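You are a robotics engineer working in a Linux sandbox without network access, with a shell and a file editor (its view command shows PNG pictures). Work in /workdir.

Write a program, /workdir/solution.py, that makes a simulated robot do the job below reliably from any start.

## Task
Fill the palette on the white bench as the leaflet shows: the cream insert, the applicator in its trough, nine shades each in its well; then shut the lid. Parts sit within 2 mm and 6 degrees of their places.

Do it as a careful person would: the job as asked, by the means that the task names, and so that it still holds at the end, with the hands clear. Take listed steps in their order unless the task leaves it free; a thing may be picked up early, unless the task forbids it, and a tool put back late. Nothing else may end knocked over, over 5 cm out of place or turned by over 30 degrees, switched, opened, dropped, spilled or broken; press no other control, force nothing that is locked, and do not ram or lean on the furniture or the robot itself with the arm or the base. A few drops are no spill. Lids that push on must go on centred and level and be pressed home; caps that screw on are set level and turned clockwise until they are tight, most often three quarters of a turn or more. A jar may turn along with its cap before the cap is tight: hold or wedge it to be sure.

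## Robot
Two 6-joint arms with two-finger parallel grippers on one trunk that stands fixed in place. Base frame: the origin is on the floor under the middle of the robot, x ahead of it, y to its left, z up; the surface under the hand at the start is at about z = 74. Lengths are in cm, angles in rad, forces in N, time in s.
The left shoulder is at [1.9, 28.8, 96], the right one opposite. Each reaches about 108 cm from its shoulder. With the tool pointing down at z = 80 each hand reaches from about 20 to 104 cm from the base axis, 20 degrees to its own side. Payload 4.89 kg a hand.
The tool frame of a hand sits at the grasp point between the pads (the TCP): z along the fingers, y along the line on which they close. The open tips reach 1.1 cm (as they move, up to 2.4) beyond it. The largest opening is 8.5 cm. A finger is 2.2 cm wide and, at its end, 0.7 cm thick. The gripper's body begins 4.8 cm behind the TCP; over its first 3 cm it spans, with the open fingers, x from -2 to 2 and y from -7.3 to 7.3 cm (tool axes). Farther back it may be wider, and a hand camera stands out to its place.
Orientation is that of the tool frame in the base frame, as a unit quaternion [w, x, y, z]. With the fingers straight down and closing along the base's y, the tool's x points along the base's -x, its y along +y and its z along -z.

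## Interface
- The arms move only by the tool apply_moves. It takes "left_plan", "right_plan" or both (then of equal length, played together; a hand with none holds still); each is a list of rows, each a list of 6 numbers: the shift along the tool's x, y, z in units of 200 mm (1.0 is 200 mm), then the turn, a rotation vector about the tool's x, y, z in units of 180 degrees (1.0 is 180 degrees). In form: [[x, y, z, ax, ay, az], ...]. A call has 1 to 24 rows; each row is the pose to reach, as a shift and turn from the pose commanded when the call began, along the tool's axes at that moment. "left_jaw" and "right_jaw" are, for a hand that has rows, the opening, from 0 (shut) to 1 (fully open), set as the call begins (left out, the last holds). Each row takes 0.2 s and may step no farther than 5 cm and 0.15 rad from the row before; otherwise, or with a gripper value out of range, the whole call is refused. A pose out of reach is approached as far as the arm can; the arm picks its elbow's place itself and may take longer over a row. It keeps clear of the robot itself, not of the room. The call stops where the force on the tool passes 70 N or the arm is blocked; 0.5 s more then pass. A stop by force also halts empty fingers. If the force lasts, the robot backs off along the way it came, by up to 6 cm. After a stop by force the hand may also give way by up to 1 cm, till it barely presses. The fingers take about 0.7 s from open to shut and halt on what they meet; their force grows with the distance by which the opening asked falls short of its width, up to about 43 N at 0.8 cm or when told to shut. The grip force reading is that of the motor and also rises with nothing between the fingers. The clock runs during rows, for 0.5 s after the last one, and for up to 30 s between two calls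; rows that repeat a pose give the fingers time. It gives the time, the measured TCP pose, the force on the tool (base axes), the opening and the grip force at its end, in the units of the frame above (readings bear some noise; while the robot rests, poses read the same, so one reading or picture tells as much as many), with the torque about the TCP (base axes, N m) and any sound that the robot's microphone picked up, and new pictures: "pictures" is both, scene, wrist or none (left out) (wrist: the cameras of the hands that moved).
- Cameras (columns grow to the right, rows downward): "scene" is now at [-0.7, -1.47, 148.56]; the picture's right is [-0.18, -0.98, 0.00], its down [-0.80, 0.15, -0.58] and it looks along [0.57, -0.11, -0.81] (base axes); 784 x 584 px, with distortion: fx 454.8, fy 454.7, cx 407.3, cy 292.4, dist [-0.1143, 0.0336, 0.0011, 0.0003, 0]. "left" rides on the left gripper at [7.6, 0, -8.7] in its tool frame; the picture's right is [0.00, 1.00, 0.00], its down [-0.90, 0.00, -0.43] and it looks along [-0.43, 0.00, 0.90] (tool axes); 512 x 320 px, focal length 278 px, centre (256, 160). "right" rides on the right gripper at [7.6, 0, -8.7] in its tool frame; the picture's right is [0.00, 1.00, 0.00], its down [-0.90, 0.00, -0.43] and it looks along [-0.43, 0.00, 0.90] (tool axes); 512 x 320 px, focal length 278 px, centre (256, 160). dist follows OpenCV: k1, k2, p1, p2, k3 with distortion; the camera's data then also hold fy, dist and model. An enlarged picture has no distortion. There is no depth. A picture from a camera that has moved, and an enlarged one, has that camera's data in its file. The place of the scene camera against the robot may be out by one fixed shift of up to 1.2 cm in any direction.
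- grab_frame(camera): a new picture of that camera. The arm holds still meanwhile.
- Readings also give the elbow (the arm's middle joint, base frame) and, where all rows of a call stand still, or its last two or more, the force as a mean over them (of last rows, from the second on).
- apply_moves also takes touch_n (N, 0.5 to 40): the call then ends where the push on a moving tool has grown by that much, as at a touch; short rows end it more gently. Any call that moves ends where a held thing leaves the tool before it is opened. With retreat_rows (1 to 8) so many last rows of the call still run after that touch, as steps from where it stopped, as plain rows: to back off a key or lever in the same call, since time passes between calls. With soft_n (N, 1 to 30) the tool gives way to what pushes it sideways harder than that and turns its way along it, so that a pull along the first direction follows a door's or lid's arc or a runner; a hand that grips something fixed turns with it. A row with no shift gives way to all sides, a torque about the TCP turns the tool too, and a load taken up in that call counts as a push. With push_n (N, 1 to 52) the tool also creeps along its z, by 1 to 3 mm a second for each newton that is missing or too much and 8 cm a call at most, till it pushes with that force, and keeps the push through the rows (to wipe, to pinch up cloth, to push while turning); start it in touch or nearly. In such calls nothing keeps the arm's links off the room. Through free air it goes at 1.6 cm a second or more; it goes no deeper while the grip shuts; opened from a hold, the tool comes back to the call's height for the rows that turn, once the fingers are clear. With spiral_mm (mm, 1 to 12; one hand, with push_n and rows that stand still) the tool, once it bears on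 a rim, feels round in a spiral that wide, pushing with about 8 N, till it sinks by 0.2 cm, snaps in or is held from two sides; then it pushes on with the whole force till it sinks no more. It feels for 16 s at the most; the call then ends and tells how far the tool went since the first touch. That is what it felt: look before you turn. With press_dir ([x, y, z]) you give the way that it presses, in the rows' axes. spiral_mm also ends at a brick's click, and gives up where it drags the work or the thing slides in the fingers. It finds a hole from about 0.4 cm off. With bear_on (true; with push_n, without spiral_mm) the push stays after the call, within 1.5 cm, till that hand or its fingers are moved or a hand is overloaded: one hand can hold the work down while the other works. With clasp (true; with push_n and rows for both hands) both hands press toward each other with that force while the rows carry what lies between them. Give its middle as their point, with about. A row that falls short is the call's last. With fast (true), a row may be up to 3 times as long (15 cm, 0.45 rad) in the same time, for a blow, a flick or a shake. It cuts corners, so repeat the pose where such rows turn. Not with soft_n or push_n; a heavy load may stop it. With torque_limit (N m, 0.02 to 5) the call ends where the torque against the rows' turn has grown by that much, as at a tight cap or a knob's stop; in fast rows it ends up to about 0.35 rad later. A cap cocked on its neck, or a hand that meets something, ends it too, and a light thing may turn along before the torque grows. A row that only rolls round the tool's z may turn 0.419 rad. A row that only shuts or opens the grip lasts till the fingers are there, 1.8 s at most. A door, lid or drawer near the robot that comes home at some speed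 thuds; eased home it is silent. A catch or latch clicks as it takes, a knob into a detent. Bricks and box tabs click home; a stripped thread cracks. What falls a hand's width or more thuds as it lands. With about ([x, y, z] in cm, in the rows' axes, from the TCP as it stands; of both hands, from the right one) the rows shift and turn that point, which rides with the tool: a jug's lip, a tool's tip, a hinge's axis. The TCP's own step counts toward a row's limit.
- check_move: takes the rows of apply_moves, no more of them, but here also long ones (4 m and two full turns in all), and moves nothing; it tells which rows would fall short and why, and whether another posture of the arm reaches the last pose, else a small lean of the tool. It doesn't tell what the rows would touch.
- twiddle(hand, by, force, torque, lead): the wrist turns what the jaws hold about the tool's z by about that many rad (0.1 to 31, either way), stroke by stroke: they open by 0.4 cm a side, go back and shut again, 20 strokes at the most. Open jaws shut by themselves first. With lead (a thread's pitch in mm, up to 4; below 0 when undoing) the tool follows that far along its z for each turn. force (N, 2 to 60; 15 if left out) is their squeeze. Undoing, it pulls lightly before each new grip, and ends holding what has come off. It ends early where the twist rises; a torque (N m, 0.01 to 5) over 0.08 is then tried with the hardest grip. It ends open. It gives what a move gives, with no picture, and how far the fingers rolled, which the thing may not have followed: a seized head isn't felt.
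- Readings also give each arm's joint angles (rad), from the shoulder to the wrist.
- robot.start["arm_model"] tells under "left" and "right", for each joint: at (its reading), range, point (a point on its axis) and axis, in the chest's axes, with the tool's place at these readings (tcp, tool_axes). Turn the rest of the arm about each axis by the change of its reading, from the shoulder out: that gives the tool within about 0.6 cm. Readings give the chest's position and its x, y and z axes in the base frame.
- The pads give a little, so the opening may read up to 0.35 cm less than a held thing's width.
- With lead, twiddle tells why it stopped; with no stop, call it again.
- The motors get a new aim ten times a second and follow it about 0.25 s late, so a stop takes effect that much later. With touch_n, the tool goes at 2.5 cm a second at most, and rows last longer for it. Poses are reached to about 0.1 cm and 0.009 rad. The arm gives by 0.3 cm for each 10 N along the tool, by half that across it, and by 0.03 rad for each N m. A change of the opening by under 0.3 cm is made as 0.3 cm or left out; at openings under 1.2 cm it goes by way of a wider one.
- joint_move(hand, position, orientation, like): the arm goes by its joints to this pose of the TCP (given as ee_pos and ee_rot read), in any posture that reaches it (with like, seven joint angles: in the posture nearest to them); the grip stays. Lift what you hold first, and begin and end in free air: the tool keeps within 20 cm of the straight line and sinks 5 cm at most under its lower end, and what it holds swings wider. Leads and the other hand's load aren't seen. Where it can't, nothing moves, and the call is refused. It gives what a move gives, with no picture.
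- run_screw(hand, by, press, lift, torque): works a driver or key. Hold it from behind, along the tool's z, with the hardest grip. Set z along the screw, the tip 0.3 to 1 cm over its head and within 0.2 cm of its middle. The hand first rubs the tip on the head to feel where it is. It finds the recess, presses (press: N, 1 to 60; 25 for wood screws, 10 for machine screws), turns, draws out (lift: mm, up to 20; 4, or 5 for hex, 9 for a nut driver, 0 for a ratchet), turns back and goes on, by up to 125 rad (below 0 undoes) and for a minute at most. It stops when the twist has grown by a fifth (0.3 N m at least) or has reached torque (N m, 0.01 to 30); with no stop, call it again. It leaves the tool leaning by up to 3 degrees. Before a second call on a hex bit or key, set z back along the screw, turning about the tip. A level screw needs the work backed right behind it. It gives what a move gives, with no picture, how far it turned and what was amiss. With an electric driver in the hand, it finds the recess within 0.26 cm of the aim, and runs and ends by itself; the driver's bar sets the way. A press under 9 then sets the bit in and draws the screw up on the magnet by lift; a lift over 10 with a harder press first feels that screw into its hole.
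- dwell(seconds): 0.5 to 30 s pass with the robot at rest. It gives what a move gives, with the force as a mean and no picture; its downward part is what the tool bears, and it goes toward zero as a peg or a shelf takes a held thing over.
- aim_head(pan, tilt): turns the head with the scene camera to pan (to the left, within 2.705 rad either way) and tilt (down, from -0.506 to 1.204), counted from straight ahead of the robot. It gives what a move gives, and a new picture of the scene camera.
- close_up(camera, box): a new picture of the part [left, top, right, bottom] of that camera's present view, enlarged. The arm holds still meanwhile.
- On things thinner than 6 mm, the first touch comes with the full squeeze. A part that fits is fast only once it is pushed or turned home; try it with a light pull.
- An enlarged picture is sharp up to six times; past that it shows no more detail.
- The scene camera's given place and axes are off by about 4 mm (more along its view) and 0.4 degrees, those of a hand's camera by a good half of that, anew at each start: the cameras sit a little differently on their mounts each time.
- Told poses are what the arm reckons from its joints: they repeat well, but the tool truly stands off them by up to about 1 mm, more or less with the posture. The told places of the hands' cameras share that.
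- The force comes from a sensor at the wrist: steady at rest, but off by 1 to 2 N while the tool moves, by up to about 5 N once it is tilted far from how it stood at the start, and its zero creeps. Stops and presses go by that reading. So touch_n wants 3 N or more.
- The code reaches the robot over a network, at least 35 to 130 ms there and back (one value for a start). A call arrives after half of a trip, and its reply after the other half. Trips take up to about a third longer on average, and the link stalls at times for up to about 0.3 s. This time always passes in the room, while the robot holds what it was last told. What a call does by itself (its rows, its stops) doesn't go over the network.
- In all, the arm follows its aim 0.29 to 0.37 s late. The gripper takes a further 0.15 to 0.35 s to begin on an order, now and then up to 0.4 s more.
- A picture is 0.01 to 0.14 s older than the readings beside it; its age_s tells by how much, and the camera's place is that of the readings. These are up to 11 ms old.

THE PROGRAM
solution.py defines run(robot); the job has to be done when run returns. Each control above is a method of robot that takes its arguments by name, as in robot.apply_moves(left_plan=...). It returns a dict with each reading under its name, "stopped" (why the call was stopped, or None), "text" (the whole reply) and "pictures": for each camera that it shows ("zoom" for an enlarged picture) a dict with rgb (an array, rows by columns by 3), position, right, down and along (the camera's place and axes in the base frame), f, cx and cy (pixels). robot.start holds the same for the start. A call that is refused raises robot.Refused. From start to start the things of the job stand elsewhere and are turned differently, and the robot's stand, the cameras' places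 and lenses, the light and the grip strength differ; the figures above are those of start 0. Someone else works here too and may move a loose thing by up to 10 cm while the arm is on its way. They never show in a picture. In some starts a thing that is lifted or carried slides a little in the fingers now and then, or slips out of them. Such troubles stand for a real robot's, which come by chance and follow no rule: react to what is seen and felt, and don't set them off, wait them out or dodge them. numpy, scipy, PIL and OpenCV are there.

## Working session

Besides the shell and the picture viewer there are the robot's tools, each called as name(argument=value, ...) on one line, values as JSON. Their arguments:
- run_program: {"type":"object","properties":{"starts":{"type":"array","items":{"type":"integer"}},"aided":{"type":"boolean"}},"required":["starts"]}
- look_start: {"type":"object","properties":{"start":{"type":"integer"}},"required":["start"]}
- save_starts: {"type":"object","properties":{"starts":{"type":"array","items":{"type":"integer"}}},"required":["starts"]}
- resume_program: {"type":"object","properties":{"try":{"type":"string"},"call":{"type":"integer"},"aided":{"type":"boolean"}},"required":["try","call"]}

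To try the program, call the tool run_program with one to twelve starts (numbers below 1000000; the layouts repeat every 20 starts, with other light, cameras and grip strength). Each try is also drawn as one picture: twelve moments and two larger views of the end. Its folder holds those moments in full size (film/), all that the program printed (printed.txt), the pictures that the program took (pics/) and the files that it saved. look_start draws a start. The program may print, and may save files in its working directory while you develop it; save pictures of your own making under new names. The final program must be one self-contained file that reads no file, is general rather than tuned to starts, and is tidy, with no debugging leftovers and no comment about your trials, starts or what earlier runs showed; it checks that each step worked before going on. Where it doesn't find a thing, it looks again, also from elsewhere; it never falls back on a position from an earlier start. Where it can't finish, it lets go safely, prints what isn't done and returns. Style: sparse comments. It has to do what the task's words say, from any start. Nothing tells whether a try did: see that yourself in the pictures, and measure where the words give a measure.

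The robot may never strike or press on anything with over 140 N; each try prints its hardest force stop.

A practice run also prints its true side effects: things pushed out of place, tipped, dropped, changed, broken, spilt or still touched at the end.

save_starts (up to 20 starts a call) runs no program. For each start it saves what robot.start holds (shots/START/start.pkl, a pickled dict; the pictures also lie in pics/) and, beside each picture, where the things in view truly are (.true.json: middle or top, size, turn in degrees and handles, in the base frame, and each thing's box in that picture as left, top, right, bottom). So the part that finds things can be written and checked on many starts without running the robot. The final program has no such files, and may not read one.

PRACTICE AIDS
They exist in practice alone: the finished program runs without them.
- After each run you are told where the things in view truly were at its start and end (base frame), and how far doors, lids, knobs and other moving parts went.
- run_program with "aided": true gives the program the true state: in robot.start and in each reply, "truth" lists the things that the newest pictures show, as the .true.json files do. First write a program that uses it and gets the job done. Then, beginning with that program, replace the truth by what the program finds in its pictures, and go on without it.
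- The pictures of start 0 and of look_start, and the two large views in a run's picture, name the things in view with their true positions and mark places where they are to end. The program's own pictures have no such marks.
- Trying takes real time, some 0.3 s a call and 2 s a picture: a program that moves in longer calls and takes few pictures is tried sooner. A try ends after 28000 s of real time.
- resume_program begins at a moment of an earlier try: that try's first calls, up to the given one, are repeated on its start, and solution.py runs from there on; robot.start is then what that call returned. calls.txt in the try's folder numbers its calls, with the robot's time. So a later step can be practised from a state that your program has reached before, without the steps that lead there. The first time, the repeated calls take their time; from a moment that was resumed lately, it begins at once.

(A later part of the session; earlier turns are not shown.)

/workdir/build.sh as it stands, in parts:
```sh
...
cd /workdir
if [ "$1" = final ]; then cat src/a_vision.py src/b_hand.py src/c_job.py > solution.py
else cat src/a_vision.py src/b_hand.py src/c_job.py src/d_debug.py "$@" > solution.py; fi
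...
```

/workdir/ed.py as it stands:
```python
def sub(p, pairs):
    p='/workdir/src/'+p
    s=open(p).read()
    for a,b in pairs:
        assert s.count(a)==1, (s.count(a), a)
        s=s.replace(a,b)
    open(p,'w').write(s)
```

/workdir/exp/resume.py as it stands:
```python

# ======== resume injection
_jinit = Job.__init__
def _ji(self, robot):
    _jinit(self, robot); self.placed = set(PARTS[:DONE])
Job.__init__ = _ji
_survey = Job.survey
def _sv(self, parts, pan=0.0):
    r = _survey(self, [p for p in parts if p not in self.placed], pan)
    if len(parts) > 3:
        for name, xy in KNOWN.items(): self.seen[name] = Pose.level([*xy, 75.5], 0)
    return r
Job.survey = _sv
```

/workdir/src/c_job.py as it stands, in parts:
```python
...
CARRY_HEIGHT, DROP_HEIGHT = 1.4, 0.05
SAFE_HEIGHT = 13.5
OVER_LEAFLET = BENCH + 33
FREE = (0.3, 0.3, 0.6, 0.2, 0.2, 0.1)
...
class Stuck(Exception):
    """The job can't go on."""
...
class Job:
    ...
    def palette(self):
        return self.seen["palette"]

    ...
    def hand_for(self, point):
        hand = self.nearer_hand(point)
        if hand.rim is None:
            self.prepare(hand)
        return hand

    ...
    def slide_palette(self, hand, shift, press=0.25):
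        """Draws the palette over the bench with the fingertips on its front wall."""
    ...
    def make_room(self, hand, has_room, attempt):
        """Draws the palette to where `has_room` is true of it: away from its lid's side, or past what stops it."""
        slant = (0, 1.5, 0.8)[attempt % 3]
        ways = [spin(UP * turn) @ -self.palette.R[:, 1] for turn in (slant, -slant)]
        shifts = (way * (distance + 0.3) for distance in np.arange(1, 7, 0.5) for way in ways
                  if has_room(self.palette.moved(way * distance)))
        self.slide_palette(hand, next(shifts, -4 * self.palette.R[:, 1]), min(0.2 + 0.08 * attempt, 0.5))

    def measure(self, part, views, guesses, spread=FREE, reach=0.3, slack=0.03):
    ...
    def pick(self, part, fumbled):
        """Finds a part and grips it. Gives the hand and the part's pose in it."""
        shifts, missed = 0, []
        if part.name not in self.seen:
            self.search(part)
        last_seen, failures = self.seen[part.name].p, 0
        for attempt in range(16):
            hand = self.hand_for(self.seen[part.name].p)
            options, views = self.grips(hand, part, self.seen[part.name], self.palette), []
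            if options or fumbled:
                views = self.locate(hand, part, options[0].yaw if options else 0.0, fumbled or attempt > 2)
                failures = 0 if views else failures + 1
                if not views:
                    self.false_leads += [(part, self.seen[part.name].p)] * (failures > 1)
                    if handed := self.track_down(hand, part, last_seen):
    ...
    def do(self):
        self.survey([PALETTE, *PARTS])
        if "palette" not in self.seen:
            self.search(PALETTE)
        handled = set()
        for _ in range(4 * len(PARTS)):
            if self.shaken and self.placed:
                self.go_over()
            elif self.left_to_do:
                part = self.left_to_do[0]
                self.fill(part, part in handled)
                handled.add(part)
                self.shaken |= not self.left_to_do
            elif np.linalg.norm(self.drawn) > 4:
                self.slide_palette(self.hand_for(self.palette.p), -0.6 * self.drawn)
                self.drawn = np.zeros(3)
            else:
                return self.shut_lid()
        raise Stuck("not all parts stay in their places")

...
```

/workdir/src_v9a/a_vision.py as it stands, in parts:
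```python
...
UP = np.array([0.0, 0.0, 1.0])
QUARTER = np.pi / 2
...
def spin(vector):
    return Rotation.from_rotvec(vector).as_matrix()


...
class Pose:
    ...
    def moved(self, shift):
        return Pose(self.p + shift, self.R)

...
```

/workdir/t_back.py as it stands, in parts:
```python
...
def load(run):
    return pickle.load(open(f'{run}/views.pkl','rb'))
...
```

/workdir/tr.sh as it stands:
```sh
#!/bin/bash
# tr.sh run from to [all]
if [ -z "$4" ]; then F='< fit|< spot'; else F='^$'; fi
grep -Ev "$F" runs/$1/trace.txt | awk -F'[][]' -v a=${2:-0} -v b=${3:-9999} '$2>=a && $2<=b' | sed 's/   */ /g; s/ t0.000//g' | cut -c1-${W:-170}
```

View /tmp/v.png

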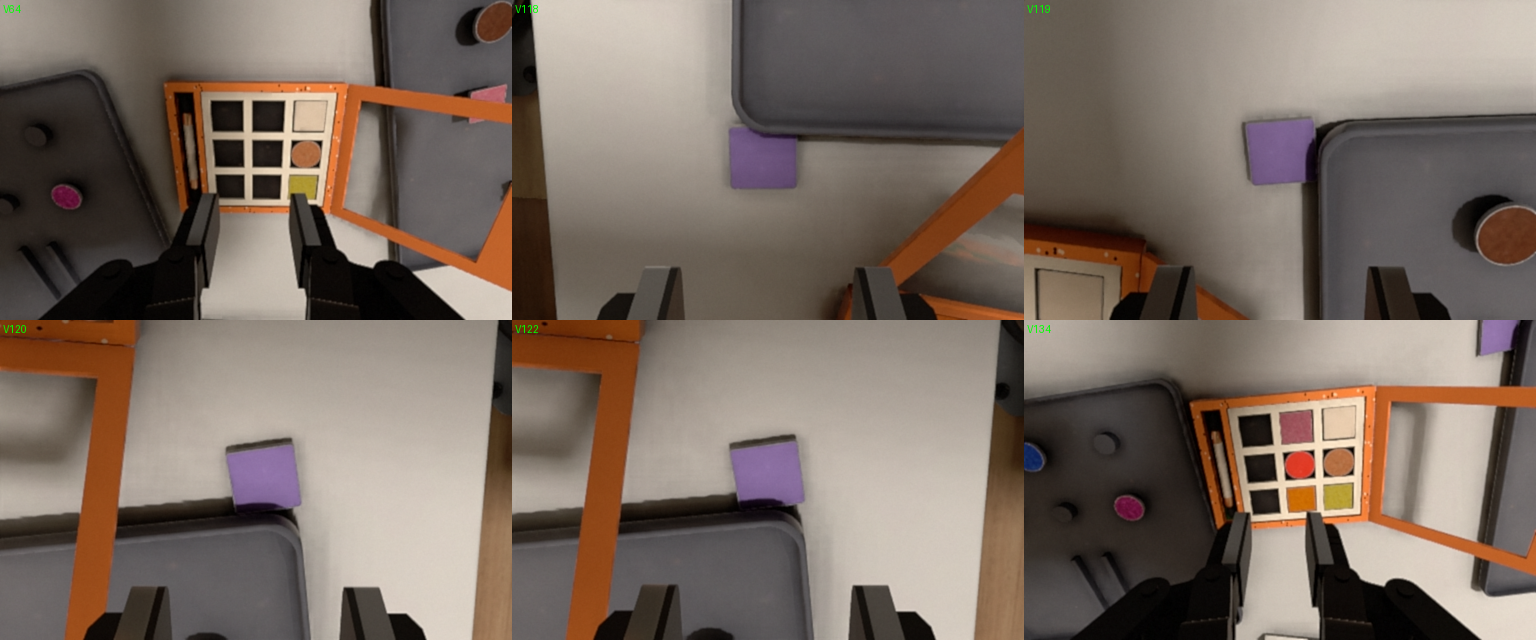

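View /workdir/runs/066_start169/film.png

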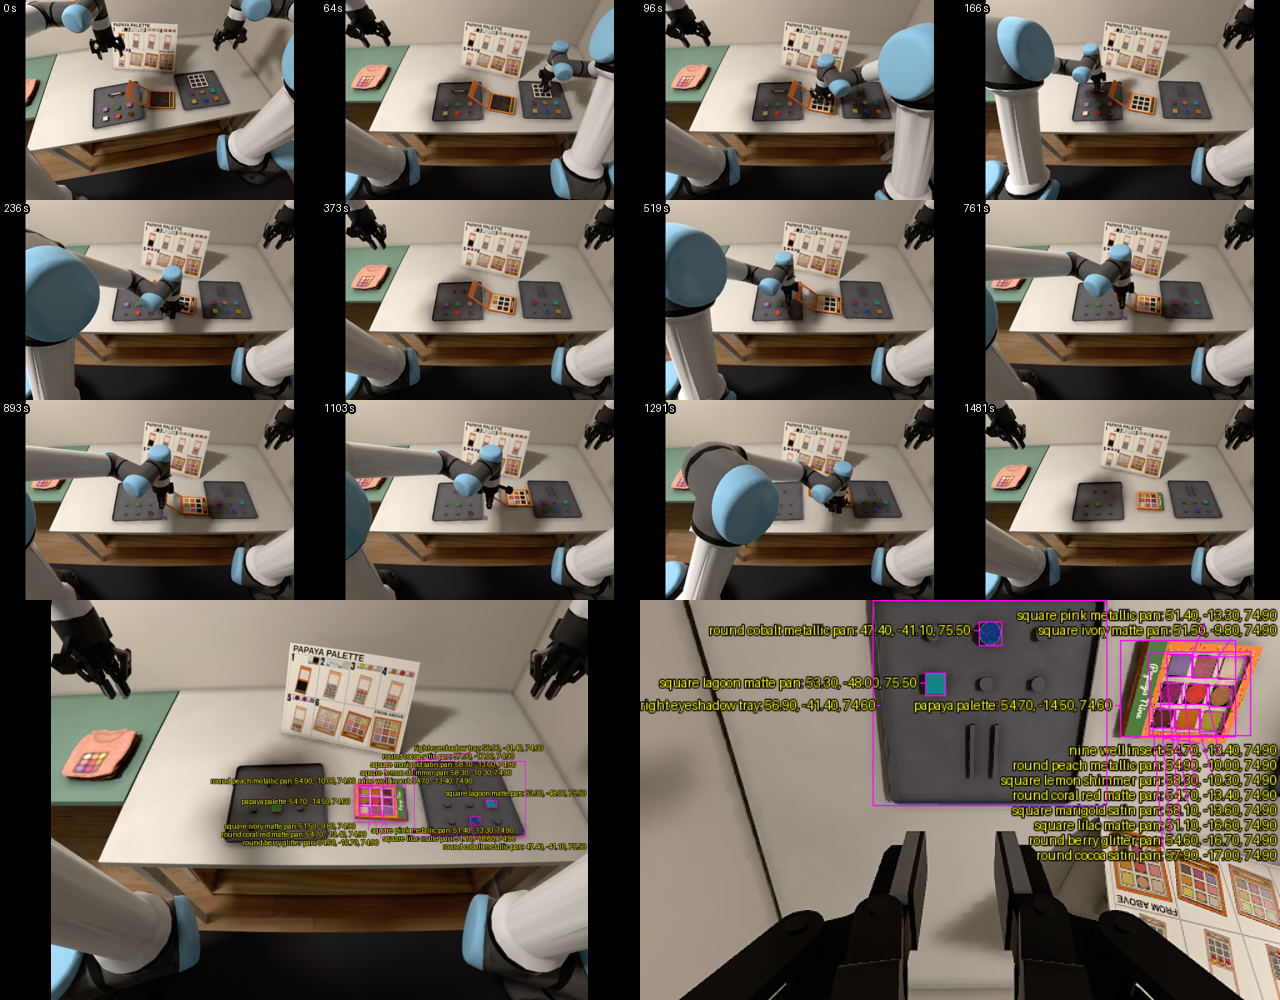

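```bash
cd /workdir && ls shots | head -30 | tr '\n' ' '; ls shots/9 shots/9/pics; python3 - <<'E'
import json,glob
f=glob.glob('/workdir/shots/9/pics/*scene*.true.json')[0]
d=json.load(open(f))
for o in (d if isinstance(d,list) else d.get('things',d)): 
    if 'pan' not in o['name']: print(o)
E
grep -h "> slide_palette" runs/0[56]*/trace.txt | awk '{$1="";print}' | sed 's/.*\[//; s/\].*//' | awk '{printf "%.1f ", sqrt($1*$1+$2*$2)}'
```

```text
0 1 10 11 12 13 14 15 16 17 18 19 2 3 4 5 6 7 8 9 shots/9:
pics
start.pkl

shots/9/pics:
000_left.json
000_left.png
000_left.true.json
000_right.json
000_right.png
000_right.true.json
000_scene.json
000_scene.png
000_scene.true.json
{'name': 'papaya palette', 'centre': [52.7, -10.1, 74.6], 'size': [12.4, 14.5, 1.2], 'yaw': -13.0, 'tilt': 0, 'foot_top_z': [74.0, 75.2], 'box': [399, 276, 467, 328]}
{'name': 'nine well insert', 'centre': [62.1, -35.3, 75.4], 'size': [10.9, 10.9, 0.3], 'yaw': -92.0, 'tilt': 0, 'foot_top_z': [75.3, 75.6], 'box': [505, 246, 556, 281]}
{'name': 'sponge applicator', 'centre': [61.4, 15.9, 75.6], 'size': [0.7, 0.7, 10.1], 'yaw': -178.0, 'tilt': 90, 'foot_top_z': [75.2, 76.1], 'box': [303, 272, 345, 278]}
{'name': 'papaya palette lid', 'centre': [55.5, 2.5, 79.7], 'handles': [[56.8, 7.9, 84.4]], 'moves': 'turns', 'axis': [-0.98, 0.22, 0.0], 'pivot': [54.3, -3.1, 75.2], 'now': 140.0, 'shut_open': [0.0, 140.0], 'box': [345, 243, 407, 318]}
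{'name': 'right eyeshadow tray', 'centre': [56.3, -35.1, 74.6], 'size': [28.0, 28.0, 1.3], 'yaw': -92.0, 'tilt': 0, 'foot_top_z': [74.0, 75.3], 'box': [470, 239, 607, 335]}
1.8 2.8 1.8 1.3 1.3 3.3 1.3 1.3 1.3 1.3 1.3 1.3 3.8 1.3 1.3 1.3 1.8 1.3 1.8 3.8 1.3 1.3 1.3 2.8 1.8 2.3 1.3 1.3 1.3 1.3 1.3 3.3 3.8 1.8 1.3 1.8 1.3 4.3 1.3 3.8 4.0 1.3 4.0 5.3 1.3 2.3 1.3 1.8 3.3 1.8 1.3 1.3 4.0 4.8 2.8 1.3 1.3 6.5 
```

```bash
cd /workdir && cat > t_trays.py <<'E'
import json,glob,numpy as np
def rect(o):
    a=np.radians(o['yaw']); R=np.array([[np.cos(a),-np.sin(a)],[np.sin(a),np.cos(a)]]); h=np.array(o['size'][:2])/2
    return np.array(o['centre'][:2]),R,h
def corners(r): return r[0]+(np.array([[1,1],[1,-1],[-1,-1],[-1,1]])*r[2])@r[1].T
def overlap(a,b):
    ca,cb=corners(a),corners(b); out=[]
    for ax in [*a[1].T,*b[1].T]:
        pa,pb=ca@ax,cb@ax; out.append(min(pa.max()-pb.min(),pb.max()-pa.min()))
    return min(out)
for s in range(20):
    T={}
    for f in glob.glob(f'shots/{s}/pics/*.true.json'):
        d=json.load(open(f))
        for o in (d if isinstance(d,list) else d.get('things',d)): T[o['name']]=o
    p=rect(T['papaya palette']); trays=[(n,rect(o),o['yaw']) for n,o in T.items() if 'tray' in n]
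    def push(v): return max([overlap((p[0]+v,p[1],p[2]),t) for _,t,_ in trays],default=-99)
    print(s,'pal',p[0],T['papaya palette']['yaw'],'|',' '.join('%s %s %d gap %.1f'%(n[:1],t[0],y,-overlap(p,t)) for n,t,y in trays),'| push at 6.5: ',' '.join('%.1f'%push(6.5*np.array([np.cos(a),np.sin(a)])) for a in np.arange(8)*np.pi/4))
E
python3 t_trays.py
```

```text
0 pal [48.  -8.3] -127.0 | l [52.2 21.3] -85 gap 5.7 r [ 54.1 -35.1] -90 gap 3.5 | push at 6.5:  -3.5 -1.5 0.8 -0.7 -3.5 1.1 3.0 1.1
1 pal [42.5 -9. ] -174.0 | r [ 50.4 -34.7] -86 gap 4.7 | push at 6.5:  -4.3 -9.0 -11.2 -9.7 -5.3 -0.6 1.8 0.2
2 pal [70.  -5.7] -154.0 | r [ 67.4 -32.8] -83 gap 3.7 | push at 6.5:  -2.9 -7.7 -10.2 -8.8 -4.5 0.3 2.7 1.4
3 pal [50.3 -0.7] -12.0 | l [57.3 28.3] -81 gap 4.6 | push at 6.5:  -5.6 -0.7 1.9 -0.9 -5.8 -9.9 -11.0 -9.8
4 pal [47.7 -8.7] -90.0 | l [54.  19.3] -79 gap 5.4 | push at 6.5:  -6.1 -1.2 1.1 -0.8 -5.4 -10.0 -11.9 -10.2
5 pal [ 65.7 -13. ] 71.0 | l [59.5 14.8] -95 gap 5.4 | push at 6.5:  -4.8 -0.4 1.1 -1.2 -6.0 -10.4 -11.9 -9.6
6 pal [50.5 -3.1] -86.0 | l [49.2 22.5] -89 gap 5.0 r [ 49.  -33.1] -85 gap 9.4 | push at 6.5:  -5.2 -0.5 1.5 -0.4 -4.9 -5.3 -3.0 -4.5
7 pal [ 58.  -12.7] 60.0 | r [ 56.8 -40.6] -102 gap 5.4 | push at 6.5:  -6.8 -10.9 -11.8 -8.9 -4.1 0.0 1.0 -1.9
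8 pal [67.5  3.2] -116.0 | l [64.  30.7] -96 gap 4.7 | push at 6.5:  -4.0 0.4 1.8 -0.6 -5.4 -9.7 -11.1 -8.8
9 pal [ 52.7 -10.1] -13.0 | r [ 56.3 -35.1] -92 gap 2.6 | push at 6.5:  -2.8 -7.3 -9.1 -7.0 -2.3 2.2 3.9 1.9
10 pal [59.5  4.8] 111.0 | r [ 57.1 -27.7] -89 gap 10.1 l [55.5 33.4] -95 gap 5.4 | push at 6.5:  -5.5 -0.6 1.1 -1.2 -6.0 -5.6 -3.6 -5.5
11 pal [ 67.8 -15.3] 143.0 |  | push at 6.5:  -99.0 -99.0 -99.0 -99.0 -99.0 -99.0 -99.0 -99.0
12 pal [46.1 -6.2] 85.0 | r [ 46.  -38.6] -90 gap 11.6 | push at 6.5:  -11.6 -16.2 -18.1 -16.2 -11.6 -7.0 -5.1 -7.0
13 pal [44.2  3.3] 17.0 | r [ 50.8 -24.9] -77 gap 7.3 l [50.2 33.3] -78 gap 6.3 | push at 6.5:  -5.8 -2.8 0.0 -0.9 -5.0 -3.9 -1.0 -1.8
14 pal [ 38.5 -11.6] -160.0 | l [48.5 17.7] -91 gap 6.5 | push at 6.5:  -6.4 -1.8 0.0 -2.0 -6.6 -11.2 -13.0 -11.0
15 pal [56.7 -2.5] -62.0 | l [62.1 28. ] -91 gap 7.7 | push at 6.5:  -7.5 -3.0 -1.2 -3.1 -7.8 -12.3 -14.2 -12.2
16 pal [52.6  2.5] -166.0 | l [57.3 32.7] -100 gap 7.4 r [ 54.3 -28.5] -83 gap 9.0 | push at 6.5:  -6.3 -2.1 -1.0 -3.7 -8.5 -5.0 -2.6 -3.9
17 pal [63.6  1. ] -173.0 | l [64.4 28.1] -102 gap 3.8 r [ 67.5 -28.9] -88 gap 8.3 | push at 6.5:  -2.5 1.7 2.6 -0.3 -5.2 -3.8 -1.8 -3.5
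18 pal [ 63.8 -13.1] -46.0 | l [61.1 16.1] -77 gap 6.0 | push at 6.5:  -7.5 -2.6 0.3 -0.5 -4.5 -9.5 -12.3 -11.5
19 pal [48.6 -9.8] 8.0 | r [ 49.2 -36.8] -88 gap 5.1 | push at 6.5:  -4.9 -9.6 -11.6 -9.9 -5.4 -0.7 1.3 -0.4
```

```bash
cd /workdir && cp -r src src_v9b && python3 - <<'E'
from ed import sub
sub('c_job.py',[
('''        slant = (0, 1.5, 0.8)[attempt % 3]
        ways = [spin(UP * turn) @ -self.palette.R[:, 1] for turn in (slant, -slant)]
        shifts = (way * (distance + 0.3) for distance in np.arange(1, 7, 0.5) for way in ways
                  if has_room(self.palette.moved(way * distance)))
        self.slide_palette(hand, next(shifts, -4 * self.palette.R[:, 1]), min(0.2 + 0.08 * attempt, 0.5))
''','''        slant, rated = (0, QUARTER, QUARTER / 2)[attempt % 3], []
        for turn, distance in itertools.product(np.arange(-7, 9) * QUARTER / 4, np.arange(1, 12, 0.5)):
            way = spin(UP * turn) @ -self.palette.R[:, 1]
            # Drawn far from where it stood, the palette would shove the things beside it.
            excess = max(0.0, np.linalg.norm(self.drawn + way * distance) - DRAW_LIMIT)
            rated.append((distance + 4 * abs(abs(turn) - slant) + 10 * excess, way, distance))
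        for _, way, distance in sorted(rated, key=lambda move: move[0]):
            if has_room(self.palette.moved(way * distance)):
                return self.slide_palette(hand, way * (distance + 0.3), min(0.2 + 0.08 * attempt, 0.5))
        raise Stuck("the lid is in the way")

    def draw_back(self):
        """Returns the palette to about where it stood."""
        for _ in range(3):
            if np.linalg.norm(self.drawn) > 4:
                self.slide_palette(self.hand_for(self.palette.p), -0.6 * self.drawn)
        self.drawn = np.zeros(3)
'''),
('''            elif np.linalg.norm(self.drawn) > 4:
                self.slide_palette(self.hand_for(self.palette.p), -0.6 * self.drawn)
                self.drawn = np.zeros(3)
''','''            elif self.drawn.any():
                self.draw_back()
'''),
('''SAFE_HEIGHT = 13.5
''','''SAFE_HEIGHT, DRAW_LIMIT = 13.5, 5.5
'''),
])
E
cat > /tmp/k.py <<'E'
DONE, KNOWN = 8, {"lilac": (43, 0)}
_ji2 = Job.__init__
def _ji3(self, robot):
    _ji2(self, robot); self.drawn = np.array([-0.4, -3.6, 0])
Job.__init__ = _ji3
E
./build.sh exp/resume.py /tmp/k.py; sed -n 410,416p runs/066_start169/calls.txt | cut -c1-150
```

```text
1752 solution.py
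410 750.2 s apply_moves
411 752.4 s apply_moves
412 754.1 s apply_moves
413 755.8 s apply_moves
414 757.2 s apply_moves
415 760.9 s apply_moves
416 761.0 s close_up
```

resume_program(try="066_start169", call=413, aided=true)

```text
start 169: the program ran to its end; ended at 1536 s after 374 calls; force stops 0; side effects: none; picture: runs/067_start169/film.png
truly, at the start (base frame, cm): papaya palette middle [52.7, -10.2, 74.6], turned -13.0 degrees; nine well insert middle [62.1, -35.3, 75.4], turned -92.0 degrees; square ivory matte pan middle [45.5, 22.1, 75.5], turned -88.0 degrees; round peach metallic pan middle [52.7, -35.1, 75.5], turned -92.0 degrees; square lemon shimmer pan middle [46.9, -28.1, 75.5], turned -92.0 degrees; square pink metallic pan middle [52.0, 8.7, 75.5], turned -88.0 degrees; round coral red matte pan middle [45.7, 15.3, 75.5], turned -88.0 degrees; square marigold satin pan middle [46.5, -41.7, 75.5], turned -92.0 degrees; square lilac matte pan middle [51.5, 22.3, 75.5], turned -88.0 degrees; round berry glitter pan middle [52.9, -28.3, 75.5], turned -92.0 degrees; round cocoa satin pan middle [46.0, 8.5, 75.5], turned -88.0 degrees; sponge applicator middle [61.4, 15.9, 75.6], turned -178.0 degrees; papaya palette lid middle [55.5, 2.5, 79.7], turned to 140.0 degrees (shut 0.0, open 140.0); square fern shimmer pan middle [51.7, 15.5, 75.5], turned -88.0 degrees; square lagoon matte pan middle [52.5, -41.9, 75.5], turned -92.0 degrees; left eyeshadow tray middle [55.3, 15.7, 74.8], turned -88.0 degrees
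truly, at the end (base frame, cm): papaya palette middle [56.5, -11.0, 74.6], turned 1.0 degrees; nine well insert middle [56.4, -10.0, 74.9], turned -179.0 degrees; square ivory matte pan middle [52.9, -6.6, 74.9], turned -88.0 degrees; round peach metallic pan middle [56.4, -6.5, 74.9], turned -89.0 degrees; square lemon shimmer pan middle [59.8, -6.5, 74.9], turned -89.0 degrees; square pink metallic pan middle [53.1, -10.1, 74.9], turned 2.0 degrees; round coral red matte pan middle [56.4, -9.9, 74.9], turned -88.0 degrees; square marigold satin pan middle [59.8, -9.9, 74.9], turned -88.0 degrees; square lilac matte pan middle [53.2, -13.4, 74.9], turned 2.0 degrees; round berry glitter pan middle [56.6, -13.4, 74.9], turned -88.0 degrees; round cocoa satin pan middle [59.9, -13.3, 74.9], turned -88.0 degrees; sponge applicator middle [56.7, -16.7, 74.7], turned -89.0 degrees; square lagoon matte pan middle [52.8, -43.1, 75.5], turned -93.0 degrees; round cobalt metallic pan middle [47.2, -36.0, 75.5], turned -93.0 degrees; right eyeshadow tray middle [56.8, -36.5, 74.6], turned -93.0 degrees
truly, parts that move: papaya palette lid turns from 0 (shut) to 140 (open) degrees: 140 at the start, -0 to 140 on the way, -0 at the end
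```

```bash
cd /workdir && python3 sm.py 067; grep -n "slide_palette\| grip \|< measure_palette" runs/067_start169/trace.txt | cut -c1-170
```

```text
067_start169 l lila:G!G!G!DDDDDDpg+ OVER:++++-+-++++ berr:g+ coco:g+ OVER:++++-+-++++++ OVER:+++++-+++-+++ LID:{heard: click@359}[LOST@369]+
      END inse 0.10 appl 0.11 ivor 0.12 peac 0.06 lemo 0.02 pink 0.09 cora 0.10 mari 0.08 lila 0.06 berr 0.08 coco 0.04 pal [56.5, -11.0] 1.0
25:[15]   < measure_palette  left -> V8
68:[41]  < grip  left lilac <43.23 -0.09 74.36 y4.3 t0.024> <42.13 -0.18 76.21 y4.3 t0.000> True -> None
78:[50]  < grip  left lilac <43.25 -0.07 74.31 y4.4 t0.007> <44.34 0.02 76.16 y4.4 t0.000> True -> None
88:[59]  < grip  left lilac <43.25 -0.08 74.34 y4.5 t0.009> <43.25 -0.08 76.19 y4.5 t0.000> True -> None
114:[67]   > slide_palette  left [ 2.821 -1.712  0.   ] 0.20
117:[69]    < measure_palette  left -> V25
122:[78]    < measure_palette  left -> V26
123:[78]   < slide_palette -> None
150:[84]   > slide_palette  left [ 2.779 -0.342  0.   ] 0.28
153:[86]    < measure_palette  left -> V30
158:[95]    < measure_palette  left -> V31
159:[95]   < slide_palette -> None
186:[101]   > slide_palette  left [ 2.296 -0.133  0.   ] 0.36
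189:[103]    < measure_palette  left -> V35
194:[112]    < measure_palette  left -> V36
195:[112]   < slide_palette -> None
222:[118]   > slide_palette  left [0.921 0.917 0.   ] 0.44
225:[120]    < measure_palette  left -> V40
230:[129]    < measure_palette  left -> V41
231:[129]   < slide_palette -> None
261:[135]   > slide_palette  left [1.203 1.339 0.   ] 0.50
264:[137]    < measure_palette  left -> V45
269:[146]    < measure_palette  left -> V46
270:[146]   < slide_palette -> None
297:[152]   > slide_palette  left [0.401 1.237 0.   ] 0.50
300:[154]    < measure_palette  left -> V50
305:[163]    < measure_palette  left -> V51
306:[163]   < slide_palette -> None
344:[178]  < grip  left lilac <43.25 -0.12 74.33 y4.6 t0.018> <43.34 -1.21 76.18 y-85.4 t0.000> False -> <-1.11 0.08 -2.06 y-0.1 t0.019>
385:[212]   < measure_palette  right -> V64
493:[252]  < grip  right berry <53.53 -29.50 75.65 y-0.0 t0.000> <53.53 -29.50 77.50 y-0.0 t0.000> True -> <0.00 0.06 -1.85 y-0.0 t0.001>
538:[282]  < grip  left cocoa <46.09 8.62 75.67 y0.0 t0.000> <46.09 8.51 77.52 y0.0 t0.000> True -> <0.03 0.11 -1.87 y-0.0 t0.001>
645:[323] > slide_palette  right [-3.174  0.872 -0.   ]
648:[325]  < measure_palette  right -> V105
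653:[334]  < measure_palette  right -> V106
654:[334] < slide_palette -> None
742:[355] < measure_palette  left -> V116
```

```bash
cd /workdir && W=220 ./tr.sh 067_start169 354 380; grep -l "LOST\|left the tool" runs/06[0-7]*/trace.txt | wc -l; for r in 060 066; do python3 sm.py $r | grep -o "LID.*"; done | sort | sed 's/@[0-9]*//g' | uniq -c
```

```text
[355] < measure_palette left -> V116
[355] > swing_lid left
[359] !! heard: click
[360] < swing_lid -> None
[364] < feel_to left <56.41 -16.69 78.71 y-89.4 t0.001> 0.10 -> False
[364] < touch_front left 2.00 -> None
[365] < feel_to left <56.43 -16.68 76.70 y-89.5 t0.002> 0.10 -> True
[369] !! stopped in row 6 (left hand): the held thing left the tool; the commanded pose is now the measured one
[370] < feel_to left <56.42 -16.65 76.18 y-89.5 t0.002> 0.10 -> True
[370] < press_lid left -> True
[373] END inse 0.10 appl 0.11 ivor 0.12 peac 0.06 lemo 0.02 pink 0.09 cora 0.10 mari 0.08 lila 0.06 berr 0.08 coco 0.04 pal [56.5, -11.0] 1.0
8
     20 LID:{heard: click}+
```

View /workdir/runs/067_start169/film.png

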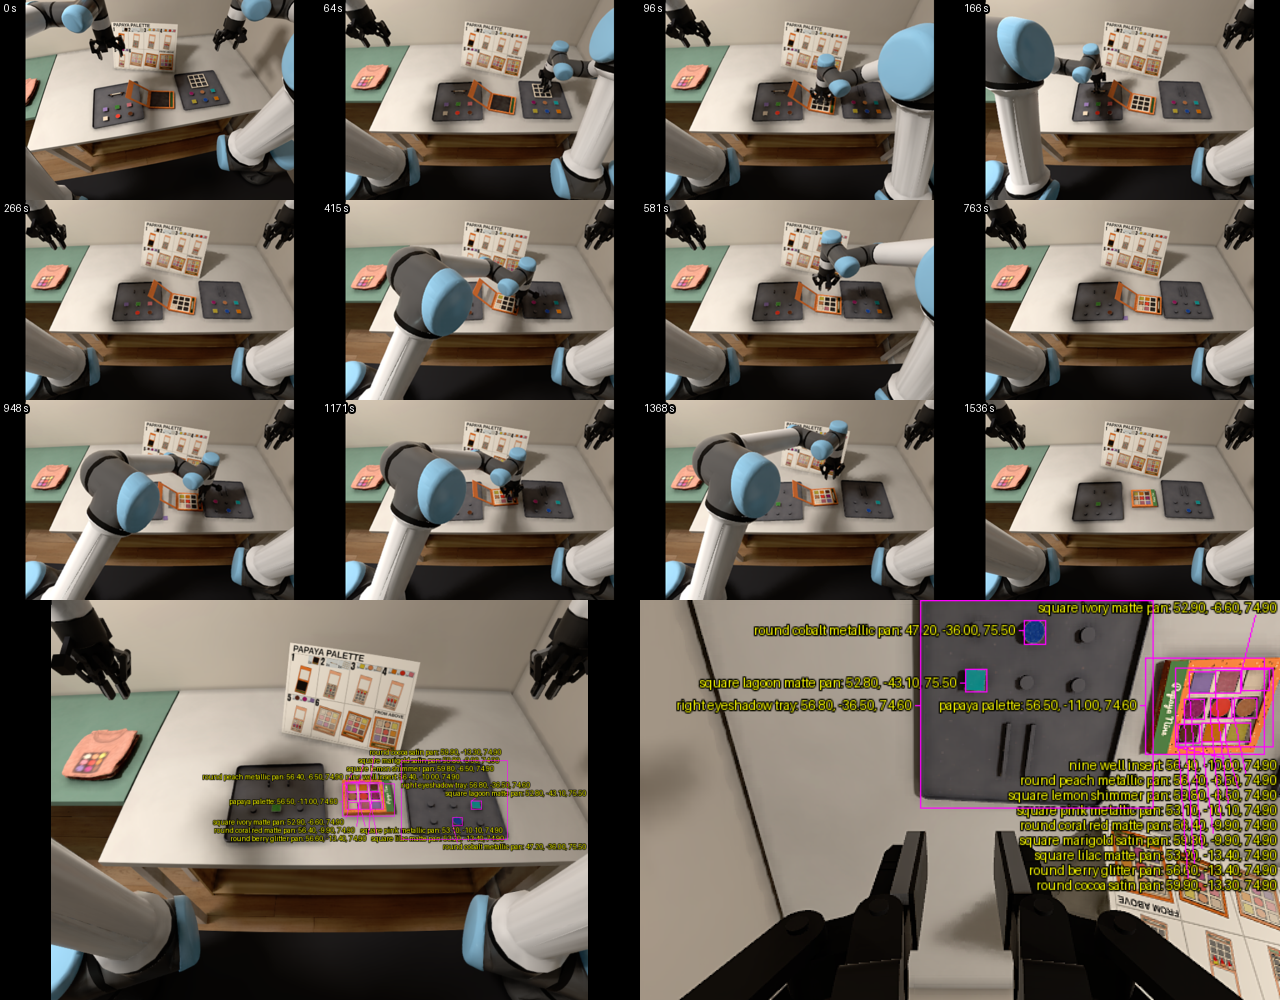

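```bash
cd /workdir && python3 - <<'E'
from ed import sub
sub('c_job.py',[('for attempt in range(16):','for attempt in range(20):')])
E
./build.sh
```

```text
1734 solution.py
```

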